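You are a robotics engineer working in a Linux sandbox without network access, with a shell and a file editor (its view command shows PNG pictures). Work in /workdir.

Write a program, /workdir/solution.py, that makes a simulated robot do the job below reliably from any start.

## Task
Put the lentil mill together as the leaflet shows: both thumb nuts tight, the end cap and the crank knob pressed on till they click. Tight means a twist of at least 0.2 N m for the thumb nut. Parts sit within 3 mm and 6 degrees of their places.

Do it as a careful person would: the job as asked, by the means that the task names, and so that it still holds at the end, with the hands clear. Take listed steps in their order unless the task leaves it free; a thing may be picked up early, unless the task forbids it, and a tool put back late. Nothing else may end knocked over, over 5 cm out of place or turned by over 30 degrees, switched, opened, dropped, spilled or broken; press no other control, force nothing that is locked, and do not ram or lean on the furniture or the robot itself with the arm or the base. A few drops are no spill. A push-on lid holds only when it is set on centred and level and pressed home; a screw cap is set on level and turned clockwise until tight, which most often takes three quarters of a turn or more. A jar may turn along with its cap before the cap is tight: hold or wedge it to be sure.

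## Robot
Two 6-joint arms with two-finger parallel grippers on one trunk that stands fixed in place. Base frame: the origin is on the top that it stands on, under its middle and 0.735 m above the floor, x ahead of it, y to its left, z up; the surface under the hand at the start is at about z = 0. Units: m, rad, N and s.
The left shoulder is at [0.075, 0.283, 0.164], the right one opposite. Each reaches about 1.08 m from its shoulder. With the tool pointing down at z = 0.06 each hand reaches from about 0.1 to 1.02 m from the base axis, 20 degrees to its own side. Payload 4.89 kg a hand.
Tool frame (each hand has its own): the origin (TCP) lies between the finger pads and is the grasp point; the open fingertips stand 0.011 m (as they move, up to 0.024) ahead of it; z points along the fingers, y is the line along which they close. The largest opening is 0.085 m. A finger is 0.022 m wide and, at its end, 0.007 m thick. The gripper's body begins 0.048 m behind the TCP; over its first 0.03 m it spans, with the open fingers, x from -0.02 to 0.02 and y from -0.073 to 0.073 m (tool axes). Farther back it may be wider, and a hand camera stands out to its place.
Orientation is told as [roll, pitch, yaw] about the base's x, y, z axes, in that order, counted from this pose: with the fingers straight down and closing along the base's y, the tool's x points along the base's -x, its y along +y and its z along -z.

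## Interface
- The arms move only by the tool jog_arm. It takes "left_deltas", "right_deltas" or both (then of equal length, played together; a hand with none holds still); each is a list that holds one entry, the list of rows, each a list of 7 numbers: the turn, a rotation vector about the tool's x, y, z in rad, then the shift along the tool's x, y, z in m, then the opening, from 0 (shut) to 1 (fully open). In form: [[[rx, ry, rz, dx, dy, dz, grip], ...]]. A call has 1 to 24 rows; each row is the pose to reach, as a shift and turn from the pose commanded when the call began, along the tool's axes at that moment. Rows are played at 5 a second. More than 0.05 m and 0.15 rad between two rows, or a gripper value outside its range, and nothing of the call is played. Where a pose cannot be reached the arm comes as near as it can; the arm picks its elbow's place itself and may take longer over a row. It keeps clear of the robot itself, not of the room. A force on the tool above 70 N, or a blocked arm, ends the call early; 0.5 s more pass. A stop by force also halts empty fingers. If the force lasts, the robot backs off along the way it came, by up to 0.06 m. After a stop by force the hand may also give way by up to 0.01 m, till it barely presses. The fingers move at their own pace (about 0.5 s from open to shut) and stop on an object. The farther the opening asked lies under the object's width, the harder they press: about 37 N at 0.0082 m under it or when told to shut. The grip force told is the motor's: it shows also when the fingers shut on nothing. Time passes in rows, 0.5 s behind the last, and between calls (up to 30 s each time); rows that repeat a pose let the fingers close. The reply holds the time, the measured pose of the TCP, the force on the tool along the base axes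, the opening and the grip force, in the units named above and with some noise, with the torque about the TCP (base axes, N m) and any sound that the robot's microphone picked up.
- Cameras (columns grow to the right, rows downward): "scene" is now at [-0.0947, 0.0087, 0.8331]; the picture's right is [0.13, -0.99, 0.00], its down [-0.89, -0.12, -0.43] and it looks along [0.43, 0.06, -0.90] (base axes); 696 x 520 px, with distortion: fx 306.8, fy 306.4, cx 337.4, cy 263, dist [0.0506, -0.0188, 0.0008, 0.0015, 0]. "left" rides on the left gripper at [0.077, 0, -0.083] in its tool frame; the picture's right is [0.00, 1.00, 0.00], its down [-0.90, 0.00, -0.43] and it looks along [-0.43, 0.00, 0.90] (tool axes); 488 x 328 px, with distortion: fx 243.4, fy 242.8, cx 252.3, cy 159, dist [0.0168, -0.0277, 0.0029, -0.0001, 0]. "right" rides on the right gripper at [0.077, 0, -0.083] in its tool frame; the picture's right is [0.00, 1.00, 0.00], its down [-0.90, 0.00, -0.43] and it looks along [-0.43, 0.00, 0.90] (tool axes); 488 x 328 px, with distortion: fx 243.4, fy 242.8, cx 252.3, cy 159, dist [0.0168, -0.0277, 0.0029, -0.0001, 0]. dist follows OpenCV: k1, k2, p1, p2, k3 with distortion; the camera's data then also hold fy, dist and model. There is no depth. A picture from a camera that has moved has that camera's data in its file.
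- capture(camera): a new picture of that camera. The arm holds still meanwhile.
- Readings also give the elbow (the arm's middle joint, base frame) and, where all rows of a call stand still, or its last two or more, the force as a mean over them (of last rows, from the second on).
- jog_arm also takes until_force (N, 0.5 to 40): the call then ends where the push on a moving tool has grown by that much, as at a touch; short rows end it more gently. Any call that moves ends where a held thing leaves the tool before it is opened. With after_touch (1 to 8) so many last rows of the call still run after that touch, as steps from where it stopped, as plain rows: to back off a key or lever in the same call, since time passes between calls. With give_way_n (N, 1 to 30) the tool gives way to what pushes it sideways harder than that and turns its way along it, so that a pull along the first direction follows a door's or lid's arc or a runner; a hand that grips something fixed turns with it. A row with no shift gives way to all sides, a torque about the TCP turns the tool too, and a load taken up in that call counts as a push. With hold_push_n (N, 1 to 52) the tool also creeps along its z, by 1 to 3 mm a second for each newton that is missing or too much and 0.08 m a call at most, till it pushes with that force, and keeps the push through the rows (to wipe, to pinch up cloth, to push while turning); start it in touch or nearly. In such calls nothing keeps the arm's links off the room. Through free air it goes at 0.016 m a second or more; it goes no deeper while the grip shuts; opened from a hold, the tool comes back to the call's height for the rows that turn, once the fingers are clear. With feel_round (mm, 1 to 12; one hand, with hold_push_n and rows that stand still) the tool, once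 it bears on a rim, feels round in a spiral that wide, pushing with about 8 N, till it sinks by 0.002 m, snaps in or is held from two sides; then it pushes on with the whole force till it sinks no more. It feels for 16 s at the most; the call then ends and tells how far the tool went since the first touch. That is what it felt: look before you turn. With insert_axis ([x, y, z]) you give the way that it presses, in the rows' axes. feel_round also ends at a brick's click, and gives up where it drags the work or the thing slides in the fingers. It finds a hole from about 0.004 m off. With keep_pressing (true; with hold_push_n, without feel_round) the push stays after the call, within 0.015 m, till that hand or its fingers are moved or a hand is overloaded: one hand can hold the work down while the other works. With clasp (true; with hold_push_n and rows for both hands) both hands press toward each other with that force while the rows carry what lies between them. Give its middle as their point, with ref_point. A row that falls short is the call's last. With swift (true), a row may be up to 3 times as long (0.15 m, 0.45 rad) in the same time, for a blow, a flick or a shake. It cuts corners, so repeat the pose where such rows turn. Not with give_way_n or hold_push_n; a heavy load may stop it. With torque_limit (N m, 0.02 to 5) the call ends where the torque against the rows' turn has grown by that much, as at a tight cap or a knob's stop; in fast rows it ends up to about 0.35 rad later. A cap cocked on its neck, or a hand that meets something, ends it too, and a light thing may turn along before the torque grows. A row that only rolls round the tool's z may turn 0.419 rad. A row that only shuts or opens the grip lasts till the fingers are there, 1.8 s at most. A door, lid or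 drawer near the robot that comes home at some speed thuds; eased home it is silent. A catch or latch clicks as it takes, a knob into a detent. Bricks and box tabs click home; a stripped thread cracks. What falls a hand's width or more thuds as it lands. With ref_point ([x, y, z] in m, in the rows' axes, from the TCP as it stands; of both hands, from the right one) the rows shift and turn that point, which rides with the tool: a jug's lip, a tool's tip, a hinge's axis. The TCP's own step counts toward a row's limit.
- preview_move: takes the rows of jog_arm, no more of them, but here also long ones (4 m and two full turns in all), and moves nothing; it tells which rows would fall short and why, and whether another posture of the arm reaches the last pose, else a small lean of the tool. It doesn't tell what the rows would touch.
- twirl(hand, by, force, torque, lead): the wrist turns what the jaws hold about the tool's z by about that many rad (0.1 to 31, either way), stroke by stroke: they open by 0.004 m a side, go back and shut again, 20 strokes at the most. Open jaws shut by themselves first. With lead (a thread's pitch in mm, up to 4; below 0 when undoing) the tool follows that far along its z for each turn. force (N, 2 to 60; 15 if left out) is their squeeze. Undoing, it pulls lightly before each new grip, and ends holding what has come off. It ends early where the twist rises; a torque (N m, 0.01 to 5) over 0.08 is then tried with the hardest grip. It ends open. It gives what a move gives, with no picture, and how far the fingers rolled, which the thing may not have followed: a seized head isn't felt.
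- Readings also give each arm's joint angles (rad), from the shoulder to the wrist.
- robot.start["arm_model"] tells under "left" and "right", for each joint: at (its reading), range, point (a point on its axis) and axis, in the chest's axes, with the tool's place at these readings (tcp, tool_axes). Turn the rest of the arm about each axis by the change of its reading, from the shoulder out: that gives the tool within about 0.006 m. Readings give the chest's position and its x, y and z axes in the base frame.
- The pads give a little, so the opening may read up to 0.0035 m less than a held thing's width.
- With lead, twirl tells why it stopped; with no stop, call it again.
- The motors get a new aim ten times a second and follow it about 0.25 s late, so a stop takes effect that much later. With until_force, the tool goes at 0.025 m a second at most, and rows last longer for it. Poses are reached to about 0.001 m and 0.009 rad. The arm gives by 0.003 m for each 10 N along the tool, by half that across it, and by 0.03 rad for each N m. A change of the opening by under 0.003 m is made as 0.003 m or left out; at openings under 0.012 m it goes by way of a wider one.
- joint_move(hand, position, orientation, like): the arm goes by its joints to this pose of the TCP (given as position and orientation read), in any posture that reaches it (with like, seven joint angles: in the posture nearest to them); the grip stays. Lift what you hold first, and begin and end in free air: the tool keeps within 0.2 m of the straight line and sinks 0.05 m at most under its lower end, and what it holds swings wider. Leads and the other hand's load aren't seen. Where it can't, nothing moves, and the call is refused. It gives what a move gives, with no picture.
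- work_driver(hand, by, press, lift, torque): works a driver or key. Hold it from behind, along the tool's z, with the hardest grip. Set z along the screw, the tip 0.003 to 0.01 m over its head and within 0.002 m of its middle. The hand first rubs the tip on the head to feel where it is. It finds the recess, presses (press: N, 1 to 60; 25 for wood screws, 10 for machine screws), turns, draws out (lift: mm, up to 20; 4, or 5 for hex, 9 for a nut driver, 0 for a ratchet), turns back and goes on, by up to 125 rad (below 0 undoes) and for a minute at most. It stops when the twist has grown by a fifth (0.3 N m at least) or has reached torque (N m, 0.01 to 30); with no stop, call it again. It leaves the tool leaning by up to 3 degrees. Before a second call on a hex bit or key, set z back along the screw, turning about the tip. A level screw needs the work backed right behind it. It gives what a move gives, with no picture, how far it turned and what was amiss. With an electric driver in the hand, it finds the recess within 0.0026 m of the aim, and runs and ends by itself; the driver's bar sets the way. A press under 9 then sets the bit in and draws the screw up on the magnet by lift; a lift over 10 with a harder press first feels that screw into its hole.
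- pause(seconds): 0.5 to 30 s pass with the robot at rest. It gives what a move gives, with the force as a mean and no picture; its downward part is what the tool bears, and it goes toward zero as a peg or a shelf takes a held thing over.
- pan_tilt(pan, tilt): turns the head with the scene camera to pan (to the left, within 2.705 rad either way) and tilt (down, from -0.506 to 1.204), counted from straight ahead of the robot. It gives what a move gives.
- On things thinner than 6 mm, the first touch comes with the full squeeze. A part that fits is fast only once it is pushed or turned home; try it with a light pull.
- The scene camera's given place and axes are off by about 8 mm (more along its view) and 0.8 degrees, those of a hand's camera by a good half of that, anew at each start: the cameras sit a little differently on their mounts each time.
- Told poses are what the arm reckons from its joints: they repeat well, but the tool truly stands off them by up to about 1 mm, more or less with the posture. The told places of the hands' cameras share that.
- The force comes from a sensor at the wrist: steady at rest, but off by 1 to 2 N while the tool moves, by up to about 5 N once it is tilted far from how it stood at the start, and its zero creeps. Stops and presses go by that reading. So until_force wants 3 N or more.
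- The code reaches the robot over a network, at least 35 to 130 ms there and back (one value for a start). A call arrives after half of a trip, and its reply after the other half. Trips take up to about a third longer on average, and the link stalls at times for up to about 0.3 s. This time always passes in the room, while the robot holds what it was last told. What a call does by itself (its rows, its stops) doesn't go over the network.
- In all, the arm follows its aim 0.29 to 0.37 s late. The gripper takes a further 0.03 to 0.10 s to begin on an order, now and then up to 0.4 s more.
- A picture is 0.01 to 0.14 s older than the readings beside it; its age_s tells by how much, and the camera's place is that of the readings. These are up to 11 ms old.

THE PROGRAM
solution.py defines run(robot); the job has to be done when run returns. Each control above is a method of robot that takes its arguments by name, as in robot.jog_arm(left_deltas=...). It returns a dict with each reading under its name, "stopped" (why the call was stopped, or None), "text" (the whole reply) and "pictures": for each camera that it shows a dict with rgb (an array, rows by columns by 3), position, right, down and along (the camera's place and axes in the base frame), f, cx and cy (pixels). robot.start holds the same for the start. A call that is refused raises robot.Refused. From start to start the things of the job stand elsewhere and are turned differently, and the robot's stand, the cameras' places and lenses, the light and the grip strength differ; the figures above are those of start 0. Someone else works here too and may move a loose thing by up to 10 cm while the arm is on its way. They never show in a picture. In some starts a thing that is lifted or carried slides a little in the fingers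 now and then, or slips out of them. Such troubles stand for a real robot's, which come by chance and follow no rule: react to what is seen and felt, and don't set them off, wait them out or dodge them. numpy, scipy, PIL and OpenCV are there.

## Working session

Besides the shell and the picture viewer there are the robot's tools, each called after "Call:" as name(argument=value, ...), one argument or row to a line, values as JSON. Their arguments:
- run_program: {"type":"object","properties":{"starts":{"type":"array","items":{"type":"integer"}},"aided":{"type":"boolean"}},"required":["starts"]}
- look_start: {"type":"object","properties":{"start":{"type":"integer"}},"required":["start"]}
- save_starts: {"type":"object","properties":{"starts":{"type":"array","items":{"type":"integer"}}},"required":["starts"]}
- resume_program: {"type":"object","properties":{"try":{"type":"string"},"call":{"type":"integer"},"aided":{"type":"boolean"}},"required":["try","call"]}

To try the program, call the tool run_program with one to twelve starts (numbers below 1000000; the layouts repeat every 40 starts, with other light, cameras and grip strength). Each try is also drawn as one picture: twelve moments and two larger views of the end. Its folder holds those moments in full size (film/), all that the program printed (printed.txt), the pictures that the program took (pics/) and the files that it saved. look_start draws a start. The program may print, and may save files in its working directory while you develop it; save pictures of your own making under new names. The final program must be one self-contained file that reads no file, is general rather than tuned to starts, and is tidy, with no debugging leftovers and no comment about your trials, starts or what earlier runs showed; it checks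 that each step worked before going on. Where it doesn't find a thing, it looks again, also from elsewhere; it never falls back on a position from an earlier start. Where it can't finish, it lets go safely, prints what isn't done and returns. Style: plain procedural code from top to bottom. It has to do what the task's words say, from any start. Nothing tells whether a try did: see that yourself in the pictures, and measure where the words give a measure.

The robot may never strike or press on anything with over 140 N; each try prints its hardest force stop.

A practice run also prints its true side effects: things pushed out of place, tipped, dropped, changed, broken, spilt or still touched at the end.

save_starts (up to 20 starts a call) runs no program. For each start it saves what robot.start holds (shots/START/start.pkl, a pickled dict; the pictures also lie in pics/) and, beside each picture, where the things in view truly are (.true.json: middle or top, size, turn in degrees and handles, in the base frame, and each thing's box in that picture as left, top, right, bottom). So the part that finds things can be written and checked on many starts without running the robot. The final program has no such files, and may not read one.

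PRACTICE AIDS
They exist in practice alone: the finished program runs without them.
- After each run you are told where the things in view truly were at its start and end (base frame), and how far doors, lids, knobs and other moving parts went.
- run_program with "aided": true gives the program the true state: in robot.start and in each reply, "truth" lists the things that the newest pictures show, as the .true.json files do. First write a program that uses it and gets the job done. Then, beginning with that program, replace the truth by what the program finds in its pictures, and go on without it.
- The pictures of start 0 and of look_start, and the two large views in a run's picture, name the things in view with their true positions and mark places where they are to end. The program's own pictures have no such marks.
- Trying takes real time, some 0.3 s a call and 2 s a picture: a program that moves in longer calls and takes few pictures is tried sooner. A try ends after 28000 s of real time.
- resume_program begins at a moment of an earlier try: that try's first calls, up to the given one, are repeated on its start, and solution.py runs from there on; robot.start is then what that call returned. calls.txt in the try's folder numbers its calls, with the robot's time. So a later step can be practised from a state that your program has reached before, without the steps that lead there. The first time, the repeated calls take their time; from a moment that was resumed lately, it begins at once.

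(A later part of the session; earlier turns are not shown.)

```bash
cd /workdir; cat dev/00_head.py dev/10_solid.py dev/11_models.py; cut -c1-150 dev/12_rest.py
```

```text
"""Assembles the lentil mill: drawer, spindle, cone, ring, hopper, nuts, sleeve, crank, knob, cap.

Every part is described by a small solid model. The models are matched to the hand cameras'
pictures to find the parts, and they serve as obstacles when grasps and routes are chosen.
Lengths are in metres unless a name or a comment says mm; a pose is a 4 x 4 matrix.
"""
import functools
import itertools
import math
from types import SimpleNamespace

import cv2
import numpy as np
from scipy import ndimage
from scipy.spatial import ConvexHull
from scipy.spatial.transform import Rotation

MM = 0.001
HANDS = ("left", "right")

# What the program knows while it runs.
now = SimpleNamespace()


class Failed(Exception):
    """A step did not work."""


def whim(count):
    """Small random costs that make a step go another way each time that it is tried again."""
    return now.chance.uniform(0, 0.25 * now.attempt, count)


# ---------------------------------------------------------------------------------------------
# Poses
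# ---------------------------------------------------------------------------------------------

def shift(x=0.0, y=0.0, z=0.0):
    pose = np.eye(4)
    pose[:3, 3] = x, y, z
    return pose


def turn(axis, angle):
    """The turn about "x", "y" or "z"; an array of angles gives an array of poses."""
    angle = np.asarray(angle, float)
    i, j = {"x": (1, 2), "y": (2, 0), "z": (0, 1)}[axis]
    pose = np.broadcast_to(np.eye(4), angle.shape + (4, 4)).copy()
    pose[..., i, i] = pose[..., j, j] = np.cos(angle)
    pose[..., j, i] = np.sin(angle)
    pose[..., i, j] = -np.sin(angle)
    return pose


def nudge(step):
    """The pose of a step: a rotation vector and then a shift."""
    pose = shift(*step[3:6])
    pose[:3, :3] = Rotation.from_rotvec(step[:3]).as_matrix()
    return pose


def inverse(pose):
    return np.linalg.inv(pose)


def step_between(start, end):
    """The turn and the shift from one pose to another, in the axes of the first."""
    change = inverse(start) @ end
    return np.r_[Rotation.from_matrix(change[:3, :3]).as_rotvec(), change[:3, 3]]


def apply(pose, points):
    return np.asarray(points) @ pose[:3, :3].T + pose[:3, 3]


def unit(vectors):
    return vectors / (np.linalg.norm(vectors, axis=-1, keepdims=True) + 1e-12)


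def wrap(angle, period=2 * math.pi):
    return (angle + period / 2) % period - period / 2


def heading(pose):
    return math.atan2(pose[1, 0], pose[0, 0])


def lean(pose):
    """The angle between a pose's z and the vertical."""
    return math.acos(min(1.0, max(-1.0, pose[2, 2])))


def straight(start, end, spacing=0.01):
    """Poses along the straight way from start to end, both included."""
    step = step_between(start, end)
    count = max(1, math.ceil(max(np.linalg.norm(step[3:]), 0.2 * np.linalg.norm(step[:3])) / spacing))
    return np.array([start @ nudge(step * k / count) for k in range(count + 1)])


DOWN = turn("y", math.pi)


# ---------------------------------------------------------------------------------------------
# Solid models. Sizes in this section are in mm.
# ---------------------------------------------------------------------------------------------

def circle(radius, x=0.0, y=0.0, sides=24, phase=0.0):
    angles = phase + np.arange(sides) * 2 * math.pi / sides
    return np.c_[x + radius * np.cos(angles), y + radius * np.sin(angles)]


def hexagon(across_flats):
    """A hexagon with two of its flats facing along x."""
    return circle(across_flats / math.sqrt(3), sides=6, phase=math.pi / 6)


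def rectangle(x0, x1, y0, y1):
    return np.array([(x0, y0), (x1, y0), (x1, y1), (x0, y1)], float)


def level(outline, z):
    return np.c_[outline, np.full(len(outline), float(z))]


def prism(outline, z0, z1):
    return np.vstack([level(outline, z0), level(outline, z1)])


def block(x0, x1, y0, y1, z0, z1):
    return prism(rectangle(x0, x1, y0, y1), z0, z1)


def lathe(*profile, x=0.0, y=0.0):
    """A convex solid of revolution through (radius, height) pairs."""
    return np.vstack([level(circle(radius, x, y), z) for radius, z in profile])


def lying(solid):
    """The solid with its y and z exchanged."""
    return solid[:, [0, 2, 1]]


def on_top(outline, z):
    return level(outline, z), (0, 0, 1)


def underneath(outline, z):
    return level(outline, z), (0, 0, -1)


def model(solids, marks=(), spacing=1.5, symmetry=1, reversible=False, rests=(), leans=(), grips=()):
    """A thing made of convex solids, with marks: outlines on its faces, such as rims of holes.

    It holds points along all edges (with the normals of the two faces that meet there), some points
    inside, the planes of each solid, and a box or cylinder round each solid. Its rests are the ways
    in which it can lie other than upright, each given as a turn (degrees) about x and about y;
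    from its leans, given likewise, it topples into a more upright rest.
    """
    edges, planes, bounds = [], [], []
    for corners in solids:
        hull = ConvexHull(corners)
        normals = hull.equations[:, :3]
        for face, (triangle, neighbours) in enumerate(zip(hull.simplices, hull.neighbors)):
            for k, neighbour in enumerate(neighbours):
                if neighbour > face and normals[face] @ normals[neighbour] < 0.9999:
                    edges.append((*corners[np.delete(triangle, k)], normals[face], normals[neighbour]))
        planes.append(np.unique(hull.equations.round(4), axis=0) * [1, 1, 1, MM])
        low, high = corners.min(axis=0), corners.max(axis=0)
        middle, half = (low + high) / 2, (high - low) / 2
        reach = np.linalg.norm((corners - middle)[:, :2], axis=1).max()
        is_round = reach < 1.17 * half[:2].min()
        bounds.append((middle * MM, (np.array([reach, reach, half[2]]) if is_round else half) * MM, is_round))
    for outline, normal in marks:
        edges += [(a, b, normal, normal) for a, b in zip(outline, np.roll(outline, 1, axis=0))]
    start, end, first, second = np.array(edges, float).transpose(1, 0, 2)
    length = np.linalg.norm(end - start, axis=1)
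    count = np.maximum(1, np.round(length / spacing)).astype(int)
    edge = np.repeat(np.arange(len(count)), count)
    share = np.concatenate([(np.arange(n) + 0.5) / n for n in count])
    bend = (first * second).sum(axis=1)
    corners = np.vstack(solids) * MM
    middle = (corners.min(axis=0) + corners.max(axis=0)) / 2
    trials = np.random.default_rng(0).uniform(corners.min(axis=0), corners.max(axis=0), (2000, 3))
    inside = trials[np.any([(trials @ p[:, :3].T + p[:, 3]).max(axis=1) < -MM for p in planes], axis=0)][:32]
    stances = [turn("x", x) @ turn("y", y) @ shift(*-middle) for x, y in np.radians([(0, 0), *rests, *leans])]
    stances = np.array([shift(z=-apply(stance, corners)[:, 2].min()) @ stance for stance in stances])
    return SimpleNamespace(
        points=(start[edge] + share[:, None] * (end - start)[edge]) * MM, tangents=unit(end - start)[edge],
        first=first[edge], second=second[edge], sharp=((bend < 0.8) | (bend > 0.9999))[edge],
        lengths=(length / count)[edge] * MM, planes=np.vstack(planes), bounds=bounds,
        plane_starts=np.cumsum([0] + [len(p) for p in planes[:-1]]), solids=[solid * MM for solid in solids],
        corners=corners[ConvexHull(corners).vertices], middle=middle, inside=inside,
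        radius=np.linalg.norm(corners - middle, axis=1).max(), symmetry=symmetry, reversible=reversible,
        rests=stances[:1 + len(rests)], stances=stances, grips=grips)


def grip(width, low, high, turns=(0,), half=0.0, x=0.0, y=0.0):
    """Where fingers can hold a part: on two sides a width apart, from height low to high.

    They close along the part's y, turned by one of the turns (degrees) and as its symmetry allows.
    Flat sides reach half to either side of the middle; round ones are touched along a line.
    """
    frames = shift(x * MM, y * MM, (low + high) / 2 * MM) @ turn("z", np.radians(turns))
    return SimpleNamespace(width=width * MM, frames=frames, half=np.array([half, (high - low) / 2]) * MM,
                           tilts=range(-165, 181, 15))


def end_grip(length, half, middle=(0, 0), tilts=range(0, 60, 15)):
    """Where fingers can hold a lying part by its two ends, which reach half along x and y from their middle."""
    frames = shift(*np.array([*middle, length / 2]) * MM) @ turn("x", np.radians([90, -90]))
    return SimpleNamespace(width=length * MM, frames=frames, half=np.ones(2) * half * MM, tilts=tilts)


# Each frame has z up as assembled. The body's x runs from stud to stud, its y away from the slot.
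# The symmetry is the number of turns about z that leave a part as it is (ROUND for any turn).
ROUND = 24
MODELS = {
    "body": model(
        [block(-95, 95, -100, 60, 0, 6), block(-85, 85, -50, 50, 6, 68.4), prism(hexagon(60), 68.4, 76.6),
         *[lathe((7.9, 68.4), (7.9, 94.3), x=x) for x in (-71, 71)],
         *[lathe((3, 94.3), (3, 111.3), x=x) for x in (-71, 71)]],
        [on_top(hexagon(50.7), 76.6), (lying(level(rectangle(-28.6, 28.6, 8, 45.6), -50)), (0, -1, 0))],
        spacing=3),
    "drawer": model(
        [block(-28, 28, 0, 88, 0, 36), block(-30, 30, -6.7, 0, 0, 41.7), lying(lathe((4, -14), (4, -6.7), y=24)),
         lying(lathe((6.3, -25.6), (7.8, -24.1), (7.8, -15.6), (6.3, -14.1), y=24))],
        [on_top(rectangle(-23.8, 23.8, 4.2, 83.8), 36)], spacing=2.5,
        rests=[(-90, 0), (0, 91), (0, -91), (184, 0)],
        grips=[*[grip(56, 4, 36, (90, 270), half=14, y=y) for y in (19, 44)],
               *[end_grip(36, (2, 14), (x, 30), range(-135, 136, 15)) for x in (-26, 26)]]),
    "spindle": model(
        [lathe((4, 0), (4, 15)), lathe((8, 15), (8, 19)), prism(hexagon(9), 19, 109.3),
         lathe((3.4, 109.3), (3.4, 121), (2.4, 122))], symmetry=6, rests=[(92, 0), (0, 92)],
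        grips=[grip(9, 68, 92, [30], half=2.5), grip(9, 48, 72, [30], half=2.5), grip(10, 60, 84, [0, 15, 45])]),
    "cone": model(
        [lathe((16.5, 0), (16.5, 9.4), (9.7, 23.2))], [on_top(hexagon(9.2), 23.2), underneath(hexagon(9.6), 0)],
        symmetry=6, rests=[(0, 116), (0, 180)], leans=[(0, 30), (0, 45)],
        grips=[grip(33, 0, 9.4, range(0, 60, 15)), end_grip(23.2, 6)]),
    "ring": model(
        [prism(hexagon(50), 0, 26)], [on_top(circle(21.4), 26), underneath(circle(21.4), 0)],
        spacing=2, symmetry=6, reversible=True, rests=[(0, 90)], grips=[grip(50, 10, 26, [30], half=14)]),
    "hopper": model(
        [prism([(83, 12), (28, 28), (-28, 28), (-83, 12), (-83, -12), (-28, -28), (28, -28), (83, -12)], 0, 5),
         lathe((24.8, 5), (34, 28), (34, 44))],
        [on_top(circle(30.3), 44), on_top(circle(10.8), 44), on_top(circle(7), 44),
         on_top(circle(3.2, 71, sides=12), 5), on_top(circle(3.2, -71, sides=12), 5)],
        spacing=2.5, symmetry=2, rests=[(78, 0), (180, 0)], leans=[(110, 0), (117, 0)],
        grips=[grip(68, 28, 44, range(0, 180, 15)), grip(56, 0, 5, half=25)]),
    "nut": model(
        [lathe((7, 0), (7, 14.5)), lathe((12.4, 14.5), (12.4, 24), (10.8, 26.5))], [underneath(circle(3.8), 0)],
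        symmetry=ROUND, rests=[(0, 70), (0, 90), (0, 180)],
        grips=[grip(24.6, 14.5, 24.5), grip(14, 0, 12), end_grip(26.5, 5)]),
    "sleeve": model(
        [lathe((9, 0), (9, 12))], [on_top(circle(5.9), 12), underneath(circle(5.9), 0)],
        symmetry=ROUND, reversible=True, rests=[(0, 90)], grips=[grip(18, 0, 12), end_grip(12, 6)]),
    "crank": model(
        [lathe((10, 0), (10, 12)), block(0, 75, -5.9, 5.9, 0, 6.8), lathe((9, 0), (9, 7.4), x=75),
         lathe((3.8, 7.4), (3.8, 21), x=75)], [on_top(hexagon(9.5), 12), underneath(hexagon(9.5), 0)],
        rests=[(90, 0), (-90, 0), (0, 186)], leans=[(0, 45), (0, 60)],
        grips=[grip(20, 0, 12, range(0, 360, 15)), grip(7.6, 9, 21, (90, 270), x=75)]),
    "knob": model(
        [lathe((9, 0), (9.2, 20)), lathe((8.2, 14.2), (13.6, 24), (13.6, 34), (9, 40))], [underneath(circle(4.2), 0)],
        symmetry=ROUND, rests=[(0, 79), (0, 90), (0, 180)], grips=[grip(27, 24, 34), end_grip(40, 6)]),
    "cap": model(
        [lathe((8, 0), (8, 16), (5, 19))], [underneath(circle(4), 0)],
        symmetry=ROUND, rests=[(0, 90), (0, 135), (0, 180)], grips=[grip(16, 0, 16), end_grip(19, 5)]),
    "holder": model([lathe((13, 0), (13, 15))], symmetry=ROUND),
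    "board": model([block(-135, 135, -150, 150, 0, 10)], spacing=6, symmetry=2),
    "leaflet": model(
        [np.array([(x, y, z) for x in (-210, 210) for y, z in ((0, 0), (134, 265), (193, 0))], float)], spacing=6),
    "clutter": model([block(130, 700, -900, 900, 0, 135),
                      lying(prism([(490, 0), (625, 270), (740, 270), (740, 0)], -900, 900))], spacing=100),
}

# Where each part belongs, in the body's frame.
SEATS = {
    "drawer": shift(0, -0.05, 0.008), "spindle": shift(z=0.0525), "cone": shift(z=0.0715), "ring": shift(z=0.068),
    "hopper": shift(z=0.094), "nut 1": shift(-0.071, 0, 0.099), "nut 2": shift(0.071, 0, 0.099),
    "sleeve": shift(z=0.138), "crank": shift(z=0.15), "knob": shift(0.075, 0, 0.1575), "cap": shift(z=0.162),
}


def kind_of(name):
    """Things of one kind are named by the kind and a number, as "nut 2"."""
    return name.split()[0]


def model_of(name):
    return MODELS[kind_of(name)]


def alike(name, pose):
    """All poses in which a part is as it is at this one."""
    shape = model_of(name)
    poses = pose @ turn("z", np.arange(shape.symmetry) * 2 * math.pi / shape.symmetry)
    if shape.reversible:
        poses = np.concatenate([poses, poses @ shift(z=2 * shape.middle[2]) @ turn("x", math.pi)])
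    return poses
```

```bash
cd /workdir; cat dev/60_handle.py
```

```text
# ---------------------------------------------------------------------------------------------
# Picking up, setting aside and fetching
# ---------------------------------------------------------------------------------------------

def is_empty(hand):
    """Whether the fingers, told to shut, have nothing between them."""
    return now.reading[hand + "_gripper_width"] < 0.003


def back_off(hand, width):
    """Opens the fingers from a thing of this width and draws them back."""
    now.load[hand] = None
    set_grip(hand, jaw_opening(width))
    go_straight(hand, tool_pose(hand) @ shift(z=-APPROACH), 0.5)


def approach(hand, goal, width):
    """Brings the hand to just short of a grasp, with the fingers open for a part of this width."""
    if hand_gap(tool_pose(hand)[None], jaw_opening(width))[0] > 0.004:
        set_grip(hand, jaw_opening(width))
    travel(hand, goal @ shift(z=-APPROACH))
    set_grip(hand, jaw_opening(width))


def close_in(hand, name, goal, width):
    """Moves the open fingers round a part of this width and shuts them on it."""
    go_straight(hand, goal @ shift(z=-0.03))
    if not feel_to(hand, goal, 6, 0.004):
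        set_grip(hand, 0.0)
        log("grip", now.reading[hand + "_gripper_width"], now.reading[hand + "_gripper_force"])
        if abs(now.reading[hand + "_gripper_width"] + 0.0012 - width) < 0.0035:
            return
        if is_empty(hand):
            now.missed.append((name, now.things[name]))
    log("no hold", step_between(goal, tool_pose(hand)) * 1000, force_on(hand))
    back_off(hand, width)
    raise Failed(f"the fingers did not get their hold on the {name}")


def pick(name, grasp, views):
    """Takes a part up, after a last look at it from just above."""
    hand = grasp.hand
    approach(hand, now.things[name] @ grasp.tool, grasp.width)
    view = take_view(hand)
    pose, _ = settled(name, now.things[name], [*views, view])
    share = refine(name, pose, [view], [0.02, 0.02, 0.02, 0.0005, 0.0005, 0.0005], (2, 1.5))[1]
    log("pregrasp", name, hand, share, step_between(now.things[name], pose) * 1000, "tool", (pose @ grasp.tool)[:3, 2], grasp.width, grasp.cost)
    if share < 0.2 and shows(view, apply(pose, model_of(name).inside)).mean() > 0.6:
        raise Failed(f"the {name} is no longer where it was")
    if lean(pose) > 1:
        pose = pose @ turn("z", -step_between(now.things[name], pose)[2])
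    now.things[name] = pose
    close_in(hand, name, pose @ grasp.tool, grasp.width)
    now.load[hand] = SimpleNamespace(name=name, in_hand=inverse(grasp.tool), width=grasp.width, way_out=None)
    rises = [shift(z=height) @ tool_pose(hand) for height in np.arange(LIFTS[-1][2, 3], 0.17, 0.02)]
    go_straight(hand, rises[np.argmax(gaps_at(hand, np.array(rises)).min(axis=1) > -0.002)], 0.4)


def carrying(hand, pose):
    """The pose of the tool at which the part in it has this one."""
    return pose @ inverse(now.load[hand].in_hand)


def in_front_of_slot(points, margin):
    x, y, _ = apply(inverse(now.things["body"]), points).T
    return (np.abs(x) < 0.05 + margin) & (-0.19 - margin < y) & (y < 0)


def free_spots(name):
    """A few level places with much room round them, well apart, as poses."""
    reach = model_of(name).radius + 0.015
    points = floor_grid(np.arange(0.2, 0.47, 0.02), now.table_middle + np.arange(-0.42, 0.43, 0.02))
    cost = np.where(in_front_of_slot(points, reach), np.inf, np.linalg.norm(points - middle_of(name), axis=1))
    spheres = np.c_[points + [0, 0, 0.03], np.full(len(points), 0.08)][:, None]
    room = np.full(len(points), 0.13)
    for other, pose in now.things.items():
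        if other in boards():
            outside = off_edge(other, points)
            points[outside < 0, 2] = BOARD_TOP
            cost[np.abs(outside) < reach] = np.inf
        elif other != name:
            room = np.minimum(room, thing_gap(spheres, other, pose) + 0.08)
    cost += np.where(room > reach, 12 * (0.13 - room), np.inf) + np.abs(points[:, 0] - 0.34) + whim(len(points))
    spots = []
    while len(spots) < 6 and np.isfinite(cost.min()):
        spots.append(shift(*points[cost.argmin()]))
        cost[np.linalg.norm(points - spots[-1][:3, 3], axis=1) < 0.1] = np.inf
    return spots


def places_for(name, most_lean=math.inf, count=6):
    """Gives sets of poses in which a part can be left for later.

    Those nearest to upright come first, unless it has been left so again and again.
    """
    def order(stance):
        return lean(stance) + 2 * (sum(abs(lean(stance) - angle) < 0.01 for part, angle in now.laid if part == name) // 2)

    shape, spots = model_of(name), free_spots(name)[:count]
    stances = [stance for stance in sorted(shape.stances[name == "spindle":], key=order) if lean(stance) < most_lean]
    if name == "spindle":
        if "holder" in now.things:
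            yield now.things["holder"] @ turn("z", np.radians(np.arange(0, 360, 15)))
    for stance, spot in itertools.product(stances, spots):
        variants = alike(name, stance)[::1 if lean(stance) > 0.1 else shape.symmetry]
        yield np.concatenate([spot @ turn("z", angle) @ variants for angle in np.radians(np.arange(0, 360, 30))])


def set_down(hand, pose):
    """Brings the part in a hand to a pose on the table and lets go of it."""
    tool = carrying(hand, pose)
    travel(hand, LIFTS[-1] @ tool)
    if not feel_to(hand, shift(z=0.008) @ tool, 3.5, 0.003):
        feel_to(hand, shift(z=-0.004) @ tool, 3, 0.0012)
    jog(hand, [shift(z=0.0006) @ now.aim[hand]])
    back_off(hand, now.load[hand].width)


def set_aside(name, views, is_handy=lambda pose: True, **limits):
    """Moves a part to a free place where it lies handy, as nearly upright as can be; tells whether it could."""
    for hand in hands_for(middle_of(name)):
        holds = holds_on(hand, name, now.things[name])
        for goals in places_for(name, **limits):
            while grasp := choose_grasp(hand, name, holds, goals, LIFTS):
                if is_handy(grasp.goal):
                    log("aside", name, hand, grasp.goal[:3, 3], lean(now.things[name]), lean(grasp.goal))
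                    pick(name, grasp, views)
                    set_down(hand, grasp.goal)
                    now.laid += [(name, lean(grasp.goal))] * (lean(grasp.goal) > 0.1)
                    return True
                goals = goals[[not is_same(kind_of(name), goal, grasp.goal, 0.1, 0.9) for goal in goals]]
    return False


def put_back(hand):
    """Gets rid of the part in a hand: on a free place if it can, else straight below."""
    load = now.load[hand]
    if load.way_out is not None:
        feel_to(hand, load.way_out, 20, 0.004)
        load.way_out = None
    hold = inverse(load.in_hand)[None], np.array([load.width]), np.zeros(1)
    for goals in places_for(load.name):
        grasp = choose_grasp(hand, load.name, hold, goals, LIFTS)
        if grasp and way_to(hand, LIFTS[-1] @ carrying(hand, grasp.goal)) is not None:
            return set_down(hand, grasp.goal)
    feel_to(hand, shift(z=-middle_of(load.name)[2]) @ now.aim[hand], 4, 0.003)
    back_off(hand, load.width)


def push_with_fingers(name, strokes):
    """Pushes a part with the shut fingers, along the first of the strokes (start, end) that a hand can make.

    Gives the shift that the tool made from the start, or None if no stroke is possible.
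    """
    for hand in hands_for(middle_of(name)):
        for start, end in strokes:
            poses = np.array([start @ shift(z=-APPROACH), *straight(start, end), end @ shift(z=-APPROACH)])
            if (hand_gap(poses[:2], 0.0).min() > 0.002 and hand_gap(poses, 0.0, [name]).min() > 0.002
                    and arm_gap(hand, poses).min() > 0.003):
                set_grip(hand, 0.0)
                travel(hand, poses[0])
                if not feel_to(hand, start, 6, 0.004):
                    feel_to(hand, end, 8, 0.003)
                made = (tool_pose(hand) - start)[:3, 3]
                go_straight(hand, shift(*0.004 * unit((start - end)[:3, 3])) @ tool_pose(hand))
                go_straight(hand, now.aim[hand] @ shift(z=-APPROACH))
                return made
    return None


def shove(name):
    """Pushes a part that cannot be gripped where it lies towards more room; tells whether it could."""
    middle, corners = middle_of(name), apply(now.things[name], model_of(name).corners)
    aim = [*free_spots(name), now.things["body"]][0][:3, 3] - middle
    swerves, strokes = np.radians(np.arange(-160, 181, 20)), []
    for swerve in swerves[np.argsort(np.abs(swerves) + 8 * whim(len(swerves)))]:
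        frame = shift(*middle[:2]) @ turn("z", math.atan2(aim[1], aim[0]) + swerve)
        swept = np.vstack([corners + length * frame[:3, 0] + [0, 0, 0.003] for length in (0.015, 0.03, 0.045)])
        if set(things_at(swept, 0.0)) <= {name}:
            rear = apply(inverse(frame), corners)[:, 0].min()
            for floor, slant, side in itertools.product((0, BOARD_TOP), (0, 0.35, -0.35, 0.7, -0.7), (-1, 1)):
                pusher = (shift(z=floor + 0.0025 + 0.011 * abs(math.sin(slant))) @ turn("z", side * math.pi / 2)
                          @ turn("y", slant) @ DOWN @ shift(z=-fingertip(0)))
                if floor + 0.005 < corners[:, 2].max():
                    strokes.append([frame @ shift(x=rear + length) @ pusher for length in (-0.016, 0.035)])
    made = push_with_fingers(name, strokes)
    if made is not None:
        log("shoved", name, made * 1000)
        now.things[name] = shift(*0.8 * made[:2]) @ now.things[name]
    return made is not None


def loose_parts():
    return [name for name in SEATS if name in now.things and name not in now.seated]


def fetch(name, seat, moves):
    """Picks a part up in such a way that it can go to a seat, moving it or its neighbours first if need be.

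    Seat and moves are told in the body's frame. Gives the hand, and the seat as the part will lie in it.
    """
    def grasp_from(pose, hand):
        body, holds = now.things["body"], holds_on(hand, name, pose)
        firm = [column[holds[1] > 0.008] for column in holds]
        return choose_grasp(hand, name, firm, alike(name, body @ seat), body @ moves @ inverse(body))

    def is_handy(pose):
        return any(grasp_from(pose, hand) for hand in HANDS)

    def can_be_raised(pose):
        holds = {hand: holds_on(hand, name, pose) for hand in HANDS}
        return any(choose_grasp(hand, name, holds[hand], goals, LIFTS)
                   for goals in places_for(name, lean(pose) - 0.3, 1) for hand in HANDS)

    for other in loose_parts():
        if other != name and hovering(other, now.things[other]) > 0.01:
            inspect(other)
    for _ in range(5):
        views = inspect(name)
        for hand in hands_for(middle_of(name)):
            if grasp := grasp_from(now.things[name], hand):
                pick(name, grasp, views)
                return hand, inverse(now.things["body"]) @ grasp.goal
        clear_hands()
        gaps = {other: np.linalg.norm(middle_of(other) - middle_of(name)) - model_of(other).radius
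                for other in loose_parts() if other not in (name, "spindle")}
        neighbours = [other for other in sorted(gaps, key=gaps.get) if gaps[other] < 0.07]
        if not (set_aside(name, views, is_handy) or set_aside(name, views, most_lean=lean(now.things[name]) - 0.3)
                or set_aside(name, views, can_be_raised, count=3)
                or any(set_aside(other, inspect(other)) for other in neighbours) or shove(name)):
            break
    raise Failed(f"there is no way to take hold of the {name}")
```

```bash
cd /workdir; cat dev/70_steps.py
```

```text
# ---------------------------------------------------------------------------------------------
# Fitting parts to the mill
# ---------------------------------------------------------------------------------------------

# How far above its seat a part is clear of the mill, and how far above it the fingers let go.
CLEAR = {"spindle": 0.05, "cone": 0.116, "ring": 0.124, "hopper": 0.098, "nut": 0.03, "sleeve": 0.055,
         "crank": 0.045, "knob": 0.035, "cap": 0.032}
LET_GO = {"cone": 0.005, "nut": 0.0065}
HUB = SEATS["crank"] @ shift(z=0.006)


def dipped(angle):
    """The move, in the body's frame, of the crank as its far end dips."""
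    return HUB @ turn("y", angle) @ inverse(HUB)


def seat_of(name):
    """Where a part ends up in the body's frame; the crank hangs a little on the spindle."""
    return dipped(0.07) @ SEATS[name] if name in ("crank", "knob") else SEATS[name]


def mill_seen(view):
    """The pose of the mill in a view; as it was if too little shows. Notes when it is not there."""
    body = now.things["body"]
    if len(outline(view, "body", inverse(camera_pose(view)) @ body)) < 50:
        return body
    fits = [refine("body", body, [view], [0.002, 0.002, 0.01, 0.003, 0.003, 0.001], reaches)
            for reaches in ((5, 3, 2, 1.5), (16, 6, 4, 3, 2, 1.5))]
    pose, share = fits[1] if fits[1][1] > fits[0][1] + 0.03 else fits[0]
    log("mill", share, step_between(body, pose) * 1000)
    if share < 0.25:
        now.mill_lost = True
        raise Failed("the mill is no longer where it was")
    return pose


def study_mill(view):
    move_mill(mill_seen(view))


def find_mill():
    clear_hands()
    spot_body()
    views = body_views(next(hands_for(middle_of("body"))))
    pose, share = refine("body", now.things["body"], views, [1e-4, 1e-4, 0.03, 0.01, 0.01, 0.002], (20, 10, 6, 4, 3, 2, 1.5))
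    if share < 0.35:
        raise Failed("the mill is not to be found")
    move_mill(pose)
    now.mill_lost = False


def load_seen(hand, views, tilting):
    """The pose at which the part in a hand shows best, and its share there.

    It may have slid between the pads, most readily downward, and if tilting is set also turned.
    """
    load, tool = now.load[hand], tool_pose(hand)
    pads = tool @ shift(z=fingertip(load.width) - 0.006) @ turn("y", math.atan2(-tool[2, 0], -tool[2, 2]))
    local = inverse(pads) @ now.things[load.name]
    spread = [0.01, 0.1, 0.02, 0.002, 0.001, 0.003] if tilting else [0.01, 0.01, 0.01, 0.0004, 0.001, 0.003]
    far = max(0.009, np.ptp(model_of(load.name).corners[:, 2]) / 5)
    fits = []
    for angle, drop in itertools.product((0, -0.12, 0.12, -0.3, 0.3) if tilting else [0], np.arange(0, far, 0.004)):
        pose, share = refine(load.name, pads @ nudge([0, angle, 0, 0, 0, drop]) @ local, views, spread,
                             (6, 4, 3, 2, 1.5), pads)
        slide = step_between(pads, pose @ inverse(local))
        fits.append((pose, share - 0.3 * abs(slide[1]) - 0.07 * np.linalg.norm(slide[3:]) / far))
    pose, share = max(fits, key=lambda fit: fit[1])
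    log("load", load.name, len(views), tilting, share, step_between(pads, pose @ inverse(local)) * 1000)
    return pose, share


def note_hold(hand, pose):
    load = now.load[hand]
    load.in_hand, now.things[load.name] = inverse(tool_pose(hand)) @ pose, pose


def watch(hand):
    """Finds how the part lies in a hand with the help of the other hand's camera, and gives the views."""
    load, other = now.load[hand], other_hand(hand)
    views, closing = [take_view(hand)], tool_pose(hand)[:3, 1]
    aside = 0.75 if model_of(load.name).radius > 0.03 else 0.3
    own = apart_from(views, middle_of(load.name))
    study_mill(views[0])
    if view := look_at(other, middle_of(load.name), [0.18, 0.22, 0.26, 0.3, 0.36], [0.9, 1.15, 1.4],
                       lambda ways, joints: 3 * np.abs(np.abs(ways @ closing) - aside) + own(ways, joints)):
        view.told = now.things["body"] @ inverse(mill_seen(view)) @ view.told
        views.append(view)
        park(other)
    level, tilted = (load_seen(hand, views, tilting) for tilting in (False, True))
    pose, share = tilted if tilted[1] > level[1] + 0.03 else level
    if share < 0.2:
        raise Failed(f"the {load.name} is not to be seen in the fingers")
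    note_hold(hand, pose)
    return views


def hover(hand, pose):
    """Carries a part to a pose in the body's frame, and makes sure of the mill and of the hold there."""
    travel(hand, carrying(hand, now.things["body"] @ pose))
    view = take_view(hand)
    study_mill(view)
    level, tilted = (load_seen(hand, [view], tilting) for tilting in (False, True))
    if level[1] < 0.28 or tilted[1] > level[1] + 0.1:
        return watch(hand)
    note_hold(hand, level[0])
    return [view]


def crank_seen(views):
    """The pose of the crank in the body's frame as the views show it, and its share there."""
    body = now.things["body"]
    fits = [refine("crank", body @ turn("z", angle) @ seat_of("crank"), views,
                   [0.015, 0.015, 0.1, 0.0007, 0.0007, 0.0007], pivot=body @ HUB) for angle in np.arange(-5, 6) * 0.11]
    shown = np.array([sum(shown_share("crank", pose, view) for view in views) for pose, _ in fits])
    swings = np.array([heading(inverse(now.things["crank"]) @ pose) for pose, _ in fits])
    shares = np.array([share for _, share in fits]) * np.sqrt(shown / max(0.4, shown.max())) - 0.25 * np.abs(swings)
    pose, share = fits[shares.argmax()][0], shares.max()
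    log("crank", share, step_between(body @ seat_of("crank"), pose) * 1000)
    return inverse(body) @ pose, share


def offset_for(name, views):
    """How far the place for the knob or the cap is off, in the body's frame, as the crank stands in the views."""
    if name in ("knob", "cap"):
        crank, share = crank_seen(views)
        if share > 0.25:
            note_seated("crank", crank)
        crank = inverse(now.things["body"]) @ now.things["crank"]
        if name == "knob":
            return crank @ inverse(seat_of("crank"))
        return shift(*apply(crank, [0, 0, 0.006])[:2])
    return np.eye(4)


def slide_in(hand, seat, way_out, views):
    """Moves a part to a seat from a shift away, both in the body's frame, and feels about where it sticks.

    Gives the seat as it turned out to lie.
    """
    load, axis = now.load[hand], unit(way_out[:3, 3])
    slack = 0.003 if kind_of(load.name) == "nut" else 0.004
    lattice = np.array(list(itertools.product(range(-3, 4), repeat=2))) @ [[1, 0], [0.5, 0.866]] * 0.0009
    sides = np.linalg.svd(axis[None])[2][1:]
    feints = [shift(*step @ sides) for step in sorted(lattice, key=np.linalg.norm)[1:31]]
    if load.name in ("cone", "crank"):
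        twists = turn("z", np.radians([8, -8, 16, -16, 25, -25, 4, -4, 30]))
        feints = [*twists[:2], *feints[:6], *twists[2:], *feints[6:18]]

    def tool_at(feint, height):
        return carrying(hand, now.things["body"] @ shift(*axis * height) @ feint @ goal)

    def short_by():
        return (inverse(now.things["body"]) @ now.things[load.name] - goal)[:3, 3] @ axis

    def push(feint, height):
        log("off", step_between(now.aim[hand], tool_pose(hand)) * 1000)
        feel_to(hand, tool_at(feint, height), 5, 0.002)
        log("push", load.name, short_by() * 1000, force_on(hand))
        return short_by() < max(slack, height + 0.005)

    goal = offset_for(load.name, views) @ seat
    if hand_gap(tool_at(np.eye(4), 0)[None], load.width, [load.name])[0] < -0.002:
        raise Failed(f"the {load.name} has slid too far in the fingers")
    if arm_gap(hand, np.array([tool_at(np.eye(4), 0), tool_at(way_out, 0)])).min() < -0.008:
        raise Failed(f"the arm has no room to fit the {load.name}")
    go_straight(hand, tool_at(np.eye(4), way_out[:3, 3] @ axis), 0.5)
    load.way_out = now.aim[hand]
    if push(np.eye(4), -0.004):
        return goal
    jog(hand, [tool_at(np.eye(4), short_by() + 0.003)])
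    goal = offset_for(load.name, watch(hand)) @ seat
    stuck = max(0.0, short_by() - 0.003)
    for feint in [np.eye(4), *feints]:
        go_straight(hand, tool_at(feint, stuck + 0.003), 0.5)
        if push(feint, max(-0.004, stuck - 0.009)) and (stuck < 0.005 or push(shift(*feint[:3, 3]), -0.004)):
            return shift(*feint[:3, 3]) @ goal
        if short_by() < stuck - 0.004:
            stuck = short_by()
        jog(hand, [tool_at(feint, stuck + 0.003)])
    raise Failed(f"the {load.name} does not go in")


def note_seated(name, seat):
    now.things[name] = now.things["body"] @ seat
    if name not in now.seated:
        now.seated.append(name)


def is_at(name, seat, hand=None):
    """Whether pictures show a part at a seat, which is then noted: first that of the hand as it stands, then more."""
    known, views = now.things.get(name), []
    now.things[name] = now.things["body"] @ seat
    try:
        for number in range(3):
            views.append(take_view(hand) if hand and not number else close_up(name, views))
            study_mill(views[-1])
            swing = turn("z", heading(crank_seen(views[-1:])[0])) if name == "crank" else offset_for(name, views[-1:])
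            place = now.things["body"] @ swing @ seat
            pose, share = refine(name, place, views[-1:], [0.02, 0.02, 0.04, 0.001, 0.001, 0.002])
            miss = step_between(place, pose)
            log("at", name, share, miss * 1000)
            if share > 0.32 + 50 * np.linalg.norm(miss[3:]) and np.abs(miss[3:]).max() < 0.003 and math.hypot(*miss[:2]) < 0.1:
                note_seated(name, swing @ seat)
                known = now.things[name]
                return True
            if share < 0.15 and not hand:
                break
        if name in now.seated:
            now.seated.remove(name)
        return False
    finally:
        now.things.pop(name)
        if known is not None:
            now.things[name] = known


def leave_on(hand, seat):
    """Lets go of a part on the mill and checks that it sits there."""
    name = now.load[hand].name
    back_off(hand, now.load[hand].width)
    if not is_at(name, seat, hand):
        raise Failed(f"the {name} does not sit in its place")


def start_drawer():
    """Sets the drawer half way into its slot."""
    half_in = shift(y=-0.045) @ SEATS["drawer"]
    if now.attempt and is_at("drawer", shift(y=0.003) @ half_in):
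        return
    for name in loose_parts():
        if name != "drawer" and in_front_of_slot(middle_of(name)[None], model_of(name).radius)[0]:
            set_aside(name, inspect(name))
    moves = np.array([shift(y=-0.016), shift(y=-0.052), shift(0, -0.06, 0.02)])
    hand, goal = fetch("drawer", shift(z=0.002) @ half_in, moves)
    views = hover(hand, moves[-1] @ goal)
    go_straight(hand, carrying(hand, now.things["body"] @ shift(z=0.002) @ moves[1] @ goal), 0.5)
    feel_to(hand, shift(z=-0.008) @ now.aim[hand], 3, 0.0008)
    goal[2, 3] = (inverse(now.things["body"]) @ now.things["drawer"])[2, 3] + 0.0008
    log("plate", goal[2, 3] * 1000, force_on(hand))
    slide_in(hand, goal, moves[1], views)
    leave_on(hand, shift(y=0.003) @ half_in)


def push_drawer():
    """Pushes the drawer home by its knob with the side of the shut fingers."""
    body = now.things["body"]
    knob = apply(inverse(body) @ now.things["drawer"], [0, -0.0256, 0.024])
    start, home = knob[1] - 0.019, -0.05 - 0.0256 - 0.011
    pushers = [shift(z=knob[2]) @ turn("y", slant) @ turn("z", way) @ DOWN @ shift(z=0.009 - fingertip(0))
               for slant in np.radians([0, 20, -20, 40, -40]) for way in (math.pi / 2, -math.pi / 2)]
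    made = push_with_fingers("drawer", [[body @ shift(y=y) @ pusher for y in (start, home + 0.004)] for pusher in pushers])
    if made is None:
        raise Failed("neither hand can get at the drawer")
    left_out = home - start - made @ body[:3, 1]
    log("drawer left out", left_out * 1000)
    note_seated("drawer", shift(y=-left_out * (left_out > 0.0045)) @ SEATS["drawer"])
    if left_out > 0.0045:
        raise Failed("the drawer is not shut")


def put_on(name):
    """Sets a part on the mill from above."""
    kind = kind_of(name)
    seat = shift(z=LET_GO["nut"]) @ seat_of(name) if kind == "nut" else seat_of(name)
    if now.attempt and is_at(name, seat):
        return
    above = LET_GO.get(kind, 0.0)
    moves = np.array([shift(z=share * (CLEAR[kind] - above)) for share in (0.3, 1)])
    hand, goal = fetch(name, shift(z=above) @ SEATS[name], moves)
    views = hover(hand, moves[-1] @ goal)
    slide_in(hand, shift(z=0.003 * (name == "cone")) @ goal, moves[-1], views)
    jog(hand, [shift(z=0.0005) @ now.aim[hand]])
    leave_on(hand, seat)


def roll(hand, angle, sink=0.0, **options):
    """Turns the tool about its own axis while it sinks; tells whether a limit ended that."""
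    count = math.ceil(abs(angle) / 0.4)
    return play(hand, np.arange(1, count + 1)[:, None] / count * [0, 0, angle, 0, 0, sink], **options)


def spin_of(hand):
    """How far the wrist is rolled about the tool's axis."""
    return joint_angles(hand)[5] * (1 if hand == "right" else -1)


def tighten(name):
    """Runs a nut down its stud with long strokes of the wrist, then twists it tight."""
    width, turns = MODELS["nut"].grips[0].width, turn("z", np.radians(np.arange(0, 360, 10)))
    grip_pose = SEATS[name] @ shift(z=0.0175 + fingertip(width)) @ DOWN
    for hand in hands_for(middle_of(name)):
        poses = now.things["body"] @ grip_pose @ turns
        spins = joints_for(hand, poses)[0][:, 5]
        if arm_gap(hand, poses[np.abs(spins) < 2.8]).min() > 0:
            break
    else:
        raise Failed(f"neither hand can turn the {name}")
    grip_pose = grip_pose @ turns[np.abs(spins - np.clip(joint_angles(hand)[5], -2.0, 2.0)).argmin()]
    approach(hand, now.things["body"] @ grip_pose, width)
    study_mill(take_view(hand))
    close_in(hand, name, now.things["body"] @ grip_pose, width)
    try:
        turned, feed = 0.0, 0.001
        while turned < 32 and not now.attempt:
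            angle = min(33 - turned, 2.7 - spin_of(hand))
            turned += angle
            stiff = roll(hand, angle, feed + angle / (2 * math.pi) * MM, torque_limit=0.15)
            set_grip(hand, width + 0.009)
            roll(hand, (-2.7 if turned < 32 and not stiff else 0.0) - spin_of(hand), -feed)
            set_grip(hand, width - 0.007)
            feed = 0.0
            if stiff:
                break
        log("turned", turned)
        tight = any("torque" in (record(now.robot.twirl(hand=hand, by=20, force=15, torque=0.3, lead=1.0))["stopped"] or "")
                    for _ in range(3))
    finally:
        now.aim[hand] = tool_pose(hand)
        back_off(hand, width)
    if not tight or not is_at(name, SEATS[name], hand):
        raise Failed(f"the {name} is not tight")


def press_on(name):
    """Presses the knob or the cap on till it clicks. Under the knob the crank dips, and the hand goes along."""
    if name in now.seated:
        return
    moves = np.array([shift(z=0.3 * CLEAR[name]), *[dipped(0.27)] * (name == "knob"), shift(z=CLEAR[name])])
    hand, goal = fetch(name, seat_of(name), moves)
    views = hover(hand, moves[-1] @ goal)
    now.heard = ""
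    goal = slide_in(hand, goal @ shift(z=0.002), shift(*goal[:3, 2] * (CLEAR[name] - 0.002)), views)
    body, rest = now.things["body"], now.aim[hand]
    pose, path, unloaded = inverse(body) @ now.things[name], [rest], force_on(hand)
    while "snap" not in now.heard and len(path) < 26:
        push = (force_on(hand) - unloaded)[2]
        if push > 30 or (push < 2 and len(path) > 7):
            break
        dips = name == "knob" and len(path) < 14
        pose = dipped(0.02) @ pose @ shift(z=-0.0005) if dips else pose @ shift(z=-0.0012)
        path.append(carrying(hand, body @ pose))
        jog(hand, straight(path[-2], path[-1], 0.001)[1:])
        log("press", name, force_on(hand) - unloaded, step_between(body @ goal, now.things[name]) * 1000, now.heard)
    jog(hand, [*path[::-2], rest])
    if "snap" not in now.heard:
        raise Failed(f"the {name} did not click")
    note_seated(name, goal @ shift(z=-0.002))
    back_off(hand, now.load[hand].width)


def point_crank():
    """Turns the crank by its knob till it points along the body, as on the leaflet."""
    for _ in range(3):
        views = [close_up("crank")]
        views.append(close_up("crank", views))
        study_mill(views[-1])
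        crank, share = crank_seen(views)
        if share < 0.25:
            raise Failed("the crank is not to be seen")
        note_seated("crank", crank)
        note_seated("knob", crank @ inverse(SEATS["crank"]) @ SEATS["knob"])
        if abs(heading(crank)) < 0.025:
            return
        body = now.things["body"]
        swing = body @ turn("z", -heading(crank)) @ inverse(body)
        for hand in hands_for(middle_of("knob")):
            holds = holds_on(hand, "knob", now.things["knob"])
            if grasp := choose_grasp(hand, "knob", holds, (swing @ now.things["knob"])[None], []):
                approach(hand, now.things["knob"] @ grasp.tool, grasp.width)
                close_in(hand, "knob", now.things["knob"] @ grasp.tool, grasp.width)
                feel_to(hand, swing @ now.aim[hand], 10)
                back_off(hand, grasp.width)
                now.things["crank"] = swing @ now.things["crank"]
                break
    raise Failed("the crank does not stay along the body")


# ---------------------------------------------------------------------------------------------
# The job
# ---------------------------------------------------------------------------------------------

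def empty_hands():
    for hand in HANDS:
        now.aim[hand] = tool_pose(hand)
        if load := now.load[hand]:
            set_grip(hand, 0.0)
            if is_empty(hand):
                now.dropped.add(load.name)
                back_off(hand, load.width)
            else:
                put_back(hand)


def persist(step, *arguments):
    """Tries a step till it works, a few times at most; tells whether it did."""
    now.bumps = 0
    for now.attempt in range(8):
        try:
            empty_hands()
            if now.mill_lost:
                find_mill()
            step(*arguments)
            return True
        except (Failed, now.robot.Refused) as trouble:
            print(f"{step.__name__} {' '.join(arguments)}: {trouble}")
    return False


STEPS = [(survey,), (start_drawer,), (push_drawer,), (put_on, "spindle"), (put_on, "cone"), (put_on, "ring"),
         (put_on, "hopper"), (put_on, "nut 1"), (tighten, "nut 1"), (put_on, "nut 2"), (tighten, "nut 2"),
         (put_on, "sleeve"), (put_on, "crank"), (press_on, "knob"), (press_on, "cap"), (point_crank,)]


def begin(robot):
    vars(now).update(
        robot=robot, reading=dict(robot.start), heard="", chance=np.random.default_rng(0), attempt=0, bumps=0,
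        opening=dict.fromkeys(HANDS, FULL_OPENING), load=dict.fromkeys(HANDS), parked=set(), things={}, seated=[],
        missed=[], dropped=set(), trail={}, laid=[], tint=dict.fromkeys((*HANDS, "scene"), (0, 0)), table_middle=0.0, surveyed=False, mill_lost=False)
    now.aim = {hand: tool_pose(hand) for hand in HANDS}
    glare = {hand: (robot.start["pictures"][hand]["rgb"].min(axis=2) > 245).mean() for hand in HANDS}
    now.blind = [hand for hand in HANDS if glare[hand] > max(0.25, glare[other_hand(hand)])]


def run(robot):
    begin(robot)
    for number, step in enumerate(STEPS):
        if not persist(*step):
            print("Not done:", ", ".join(" ".join([left.__name__, *names]) for left, *names in STEPS[number:]))
            break
    now.mill_lost = False
    persist(clear_hands)
```

```bash
cd /workdir; grep -v '<short> preview' runs/035_start42/log.txt | sed -n 12,75p | cut -c1-200
```

```text
[45 84s] nut 1 0.7268
[45 84s] nut 2 0.6291
[45 84s] cap 0.7009
[45 84s] sleeve 0.6769
[45 84s] checkpoint survey cpu 72
[47 119s] inspect drawer 0.7372 0.7372 [-0.48 -0.02 -2.94 -0.06 -0.42  0.68]
[49 124s] inspect drawer 0.6777 0.7293 0.6217 [ 7.99  3.55 -4.85 -0.7   0.16 -0.96]
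[53 137s] pregrasp drawer left 0.7805 [-1.95  0.64  4.    0.06 -0.08  0.02] tool [-0.13  0.   -0.99] 0.056 0.7941
[56 143s] grip 0.056 38.1
[58 145s]   <jog_arm> stopped in row 8 (left hand): the held thing left the tool; the commanded pose is now the measured one thud None
[58 149s] !! start_drawer : the left arm stopped: stopped in row 8 (left hand): the held thing left the tool; the commanded pose is now the measured one
[64 158s] mill 0.7618 [-0.94  0.05 -4.87 -0.26  0.21  0.17]
[64 158s] at drawer 0.1738 [  5.63  -0.2  -19.25  -0.58  -1.73  -0.35]
[66 161s] mill 0.6632 [ 1.25 -0.13  3.03  0.32  1.38 -1.1 ]
[66 161s] at drawer 0.1727 [-22.79  -1.6    0.55   0.06  -0.78   1.24]
[68 165s] mill 0.8128 [-0.75 -2.06 -2.34 -0.02 -1.27  0.78]
[68 165s] at drawer 0.1519 [-5.01  0.23 -2.74  0.07 -0.94 -0.07]
[71 170s] seek drawer 0 0.2199 [0.51 0.42 0.01]
[73 176s] seek drawer 0 0.6833 [0.48 0.41 0.04]
[76 181s] inspect drawer 0.7091 0.7091 [  -29.55 -1436.84   -15.65    31.4      0.68    19.82]
[78 187s] inspect drawer 0.7161 0.7025 0.6446 [-3.48 -1.08  0.91 -0.06 -0.3   0.26]
[82 196s] pregrasp drawer left 0.7473 [ 0.16 -0.92 -1.23  0.1   0.25 -0.05] tool [-0.11  0.   -0.99] 0.056 0.802
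[85 202s] grip 0.056 38.6
[89 213s] mill 0.6704 [-0.28  0.04 -1.72  0.23  0.95  1.09]
[89 213s] load drawer 1 False 0.7403 [-0.88  5.36  0.84 -0.65  0.03 -0.5 ]
[89 213s] load drawer 1 True 0.743 [-1.11  4.48  0.69 -0.75  0.01 -0.38]
[91 217s] plate 8.643 [ 0.1 -1.8  0. ]
[92 219s] off [-2.8   1.84 -0.68 -0.46 -0.04  0.11]
[94 226s] push drawer -4.167 [-0.8 -0.8 -0.7]
[97 229s] mill 0.683 [ 1.45  0.01  0.73 -0.31  0.01 -1.33]
[97 229s] at drawer 0.7317 [ 7.33 -0.66  0.85  0.27  1.17  1.57]
[97 229s] checkpoint start_drawer cpu 99
[103 243s] drawer left out 0.9848
[103 243s] checkpoint push_drawer cpu 99
[106 248s] inspect spindle 0.5014 0.5014 [20.71 16.74 22.13 -0.09  0.41 -0.18]
[108 256s] inspect spindle 0.4977 0.506 0.4888 [ -29.38   33.97 3115.01    0.27   -0.44    0.17]
[112 277s] pregrasp spindle left 0.5978 [  0.28  -0.47 -23.23  -0.35   0.14   0.17] tool [ 0. -0. -1.] 0.009 0.7631
[115 282s] grip 0.0088 39.1
[117 284s]   <jog_arm> None thud None
[117 284s] INJECT spindle [0.33 0.2  0.23]
[118 288s] !! put_on spindle: the left arm stopped: a held thing left the tool (injected)
[124 295s] mill 0.8243 [-0.83  0.22  0.24 -0.07 -1.44  0.52]
[124 295s] at spindle 0.04195 [ 1.31 -0.14  0.08 -0.02  0.03 -0.21]
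[127 299s] seek spindle 0 0.3275 [0.38 0.19 0.  ]
[130 312s] inspect spindle 0.5161 0.5161 [   1.16  818.04 -969.3   -23.68   13.2   -16.61]
[132 320s] inspect spindle 0.5009 0.3837 0.5964 [3053.33  611.87 -254.26   17.13    8.07  117.03]
[133 341s] aside spindle left [0.34 0.33 0.01] 1.604 0
[137 350s] pregrasp spindle left 0.7505 [ -0.73   6.03 122.37  -0.51   0.55  -1.08] tool [-0.23 -0.03 -0.97] 0.009 3.628
[140 356s] grip 0 29.3
[140 356s] no hold [-0.57 -1.61  0.78  0.84  0.33 -1.22] [-0.1  0.3  3.3]
[142 358s] !! put_on spindle: the fingers did not get their hold on the spindle
[145 368s] mill 0.8186 [-0.61  0.23  5.81  0.29  0.26 -0.16]
[145 368s] at spindle 0.09001 [-8.61 -2.62 -0.05 -0.05 -0.24  0.61]
[147 371s] inspect spindle 0.6441 0.6441 [  -91.71    54.54 -1150.55    -7.25    -7.89   -15.94]
[149 379s] inspect spindle 0.553 0.42 0.457 [-2572.35  1611.32    96.13     0.11    -8.01   134.05]
[153 389s] pregrasp spindle right 0.5064 [-37.67  59.72  -9.02  -2.72  -1.7    1.36] tool [ 0.08 -0.22 -0.97] 0.01 4.702
[156 394s] grip 0.0104 38.7
[160 403s] mill 0.7649 [-0.27  0.02 -5.11  0.5   0.37  0.09]
[160 403s] load spindle 1 False 0.3871 [-12.86   0.04   0.97   0.04  -0.33   4.43]
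[160 403s] load spindle 1 True 0.3884 [-11.49  -1.17   3.91   0.55  -0.36   4.93]
[161 405s] off [-0.71  0.08 -4.32 -0.23 -0.27  0.  ]
[163 412s] push spindle -1.861 [-1.6  0.9 -1. ]
[167 416s] mill 0.8073 [ 0.22 -0.49  6.51 -0.72  0.21 -0.64]
[167 416s] at spindle 0.5354 [ 3.87  3.11 13.23  0.05  0.07  0.67]
```

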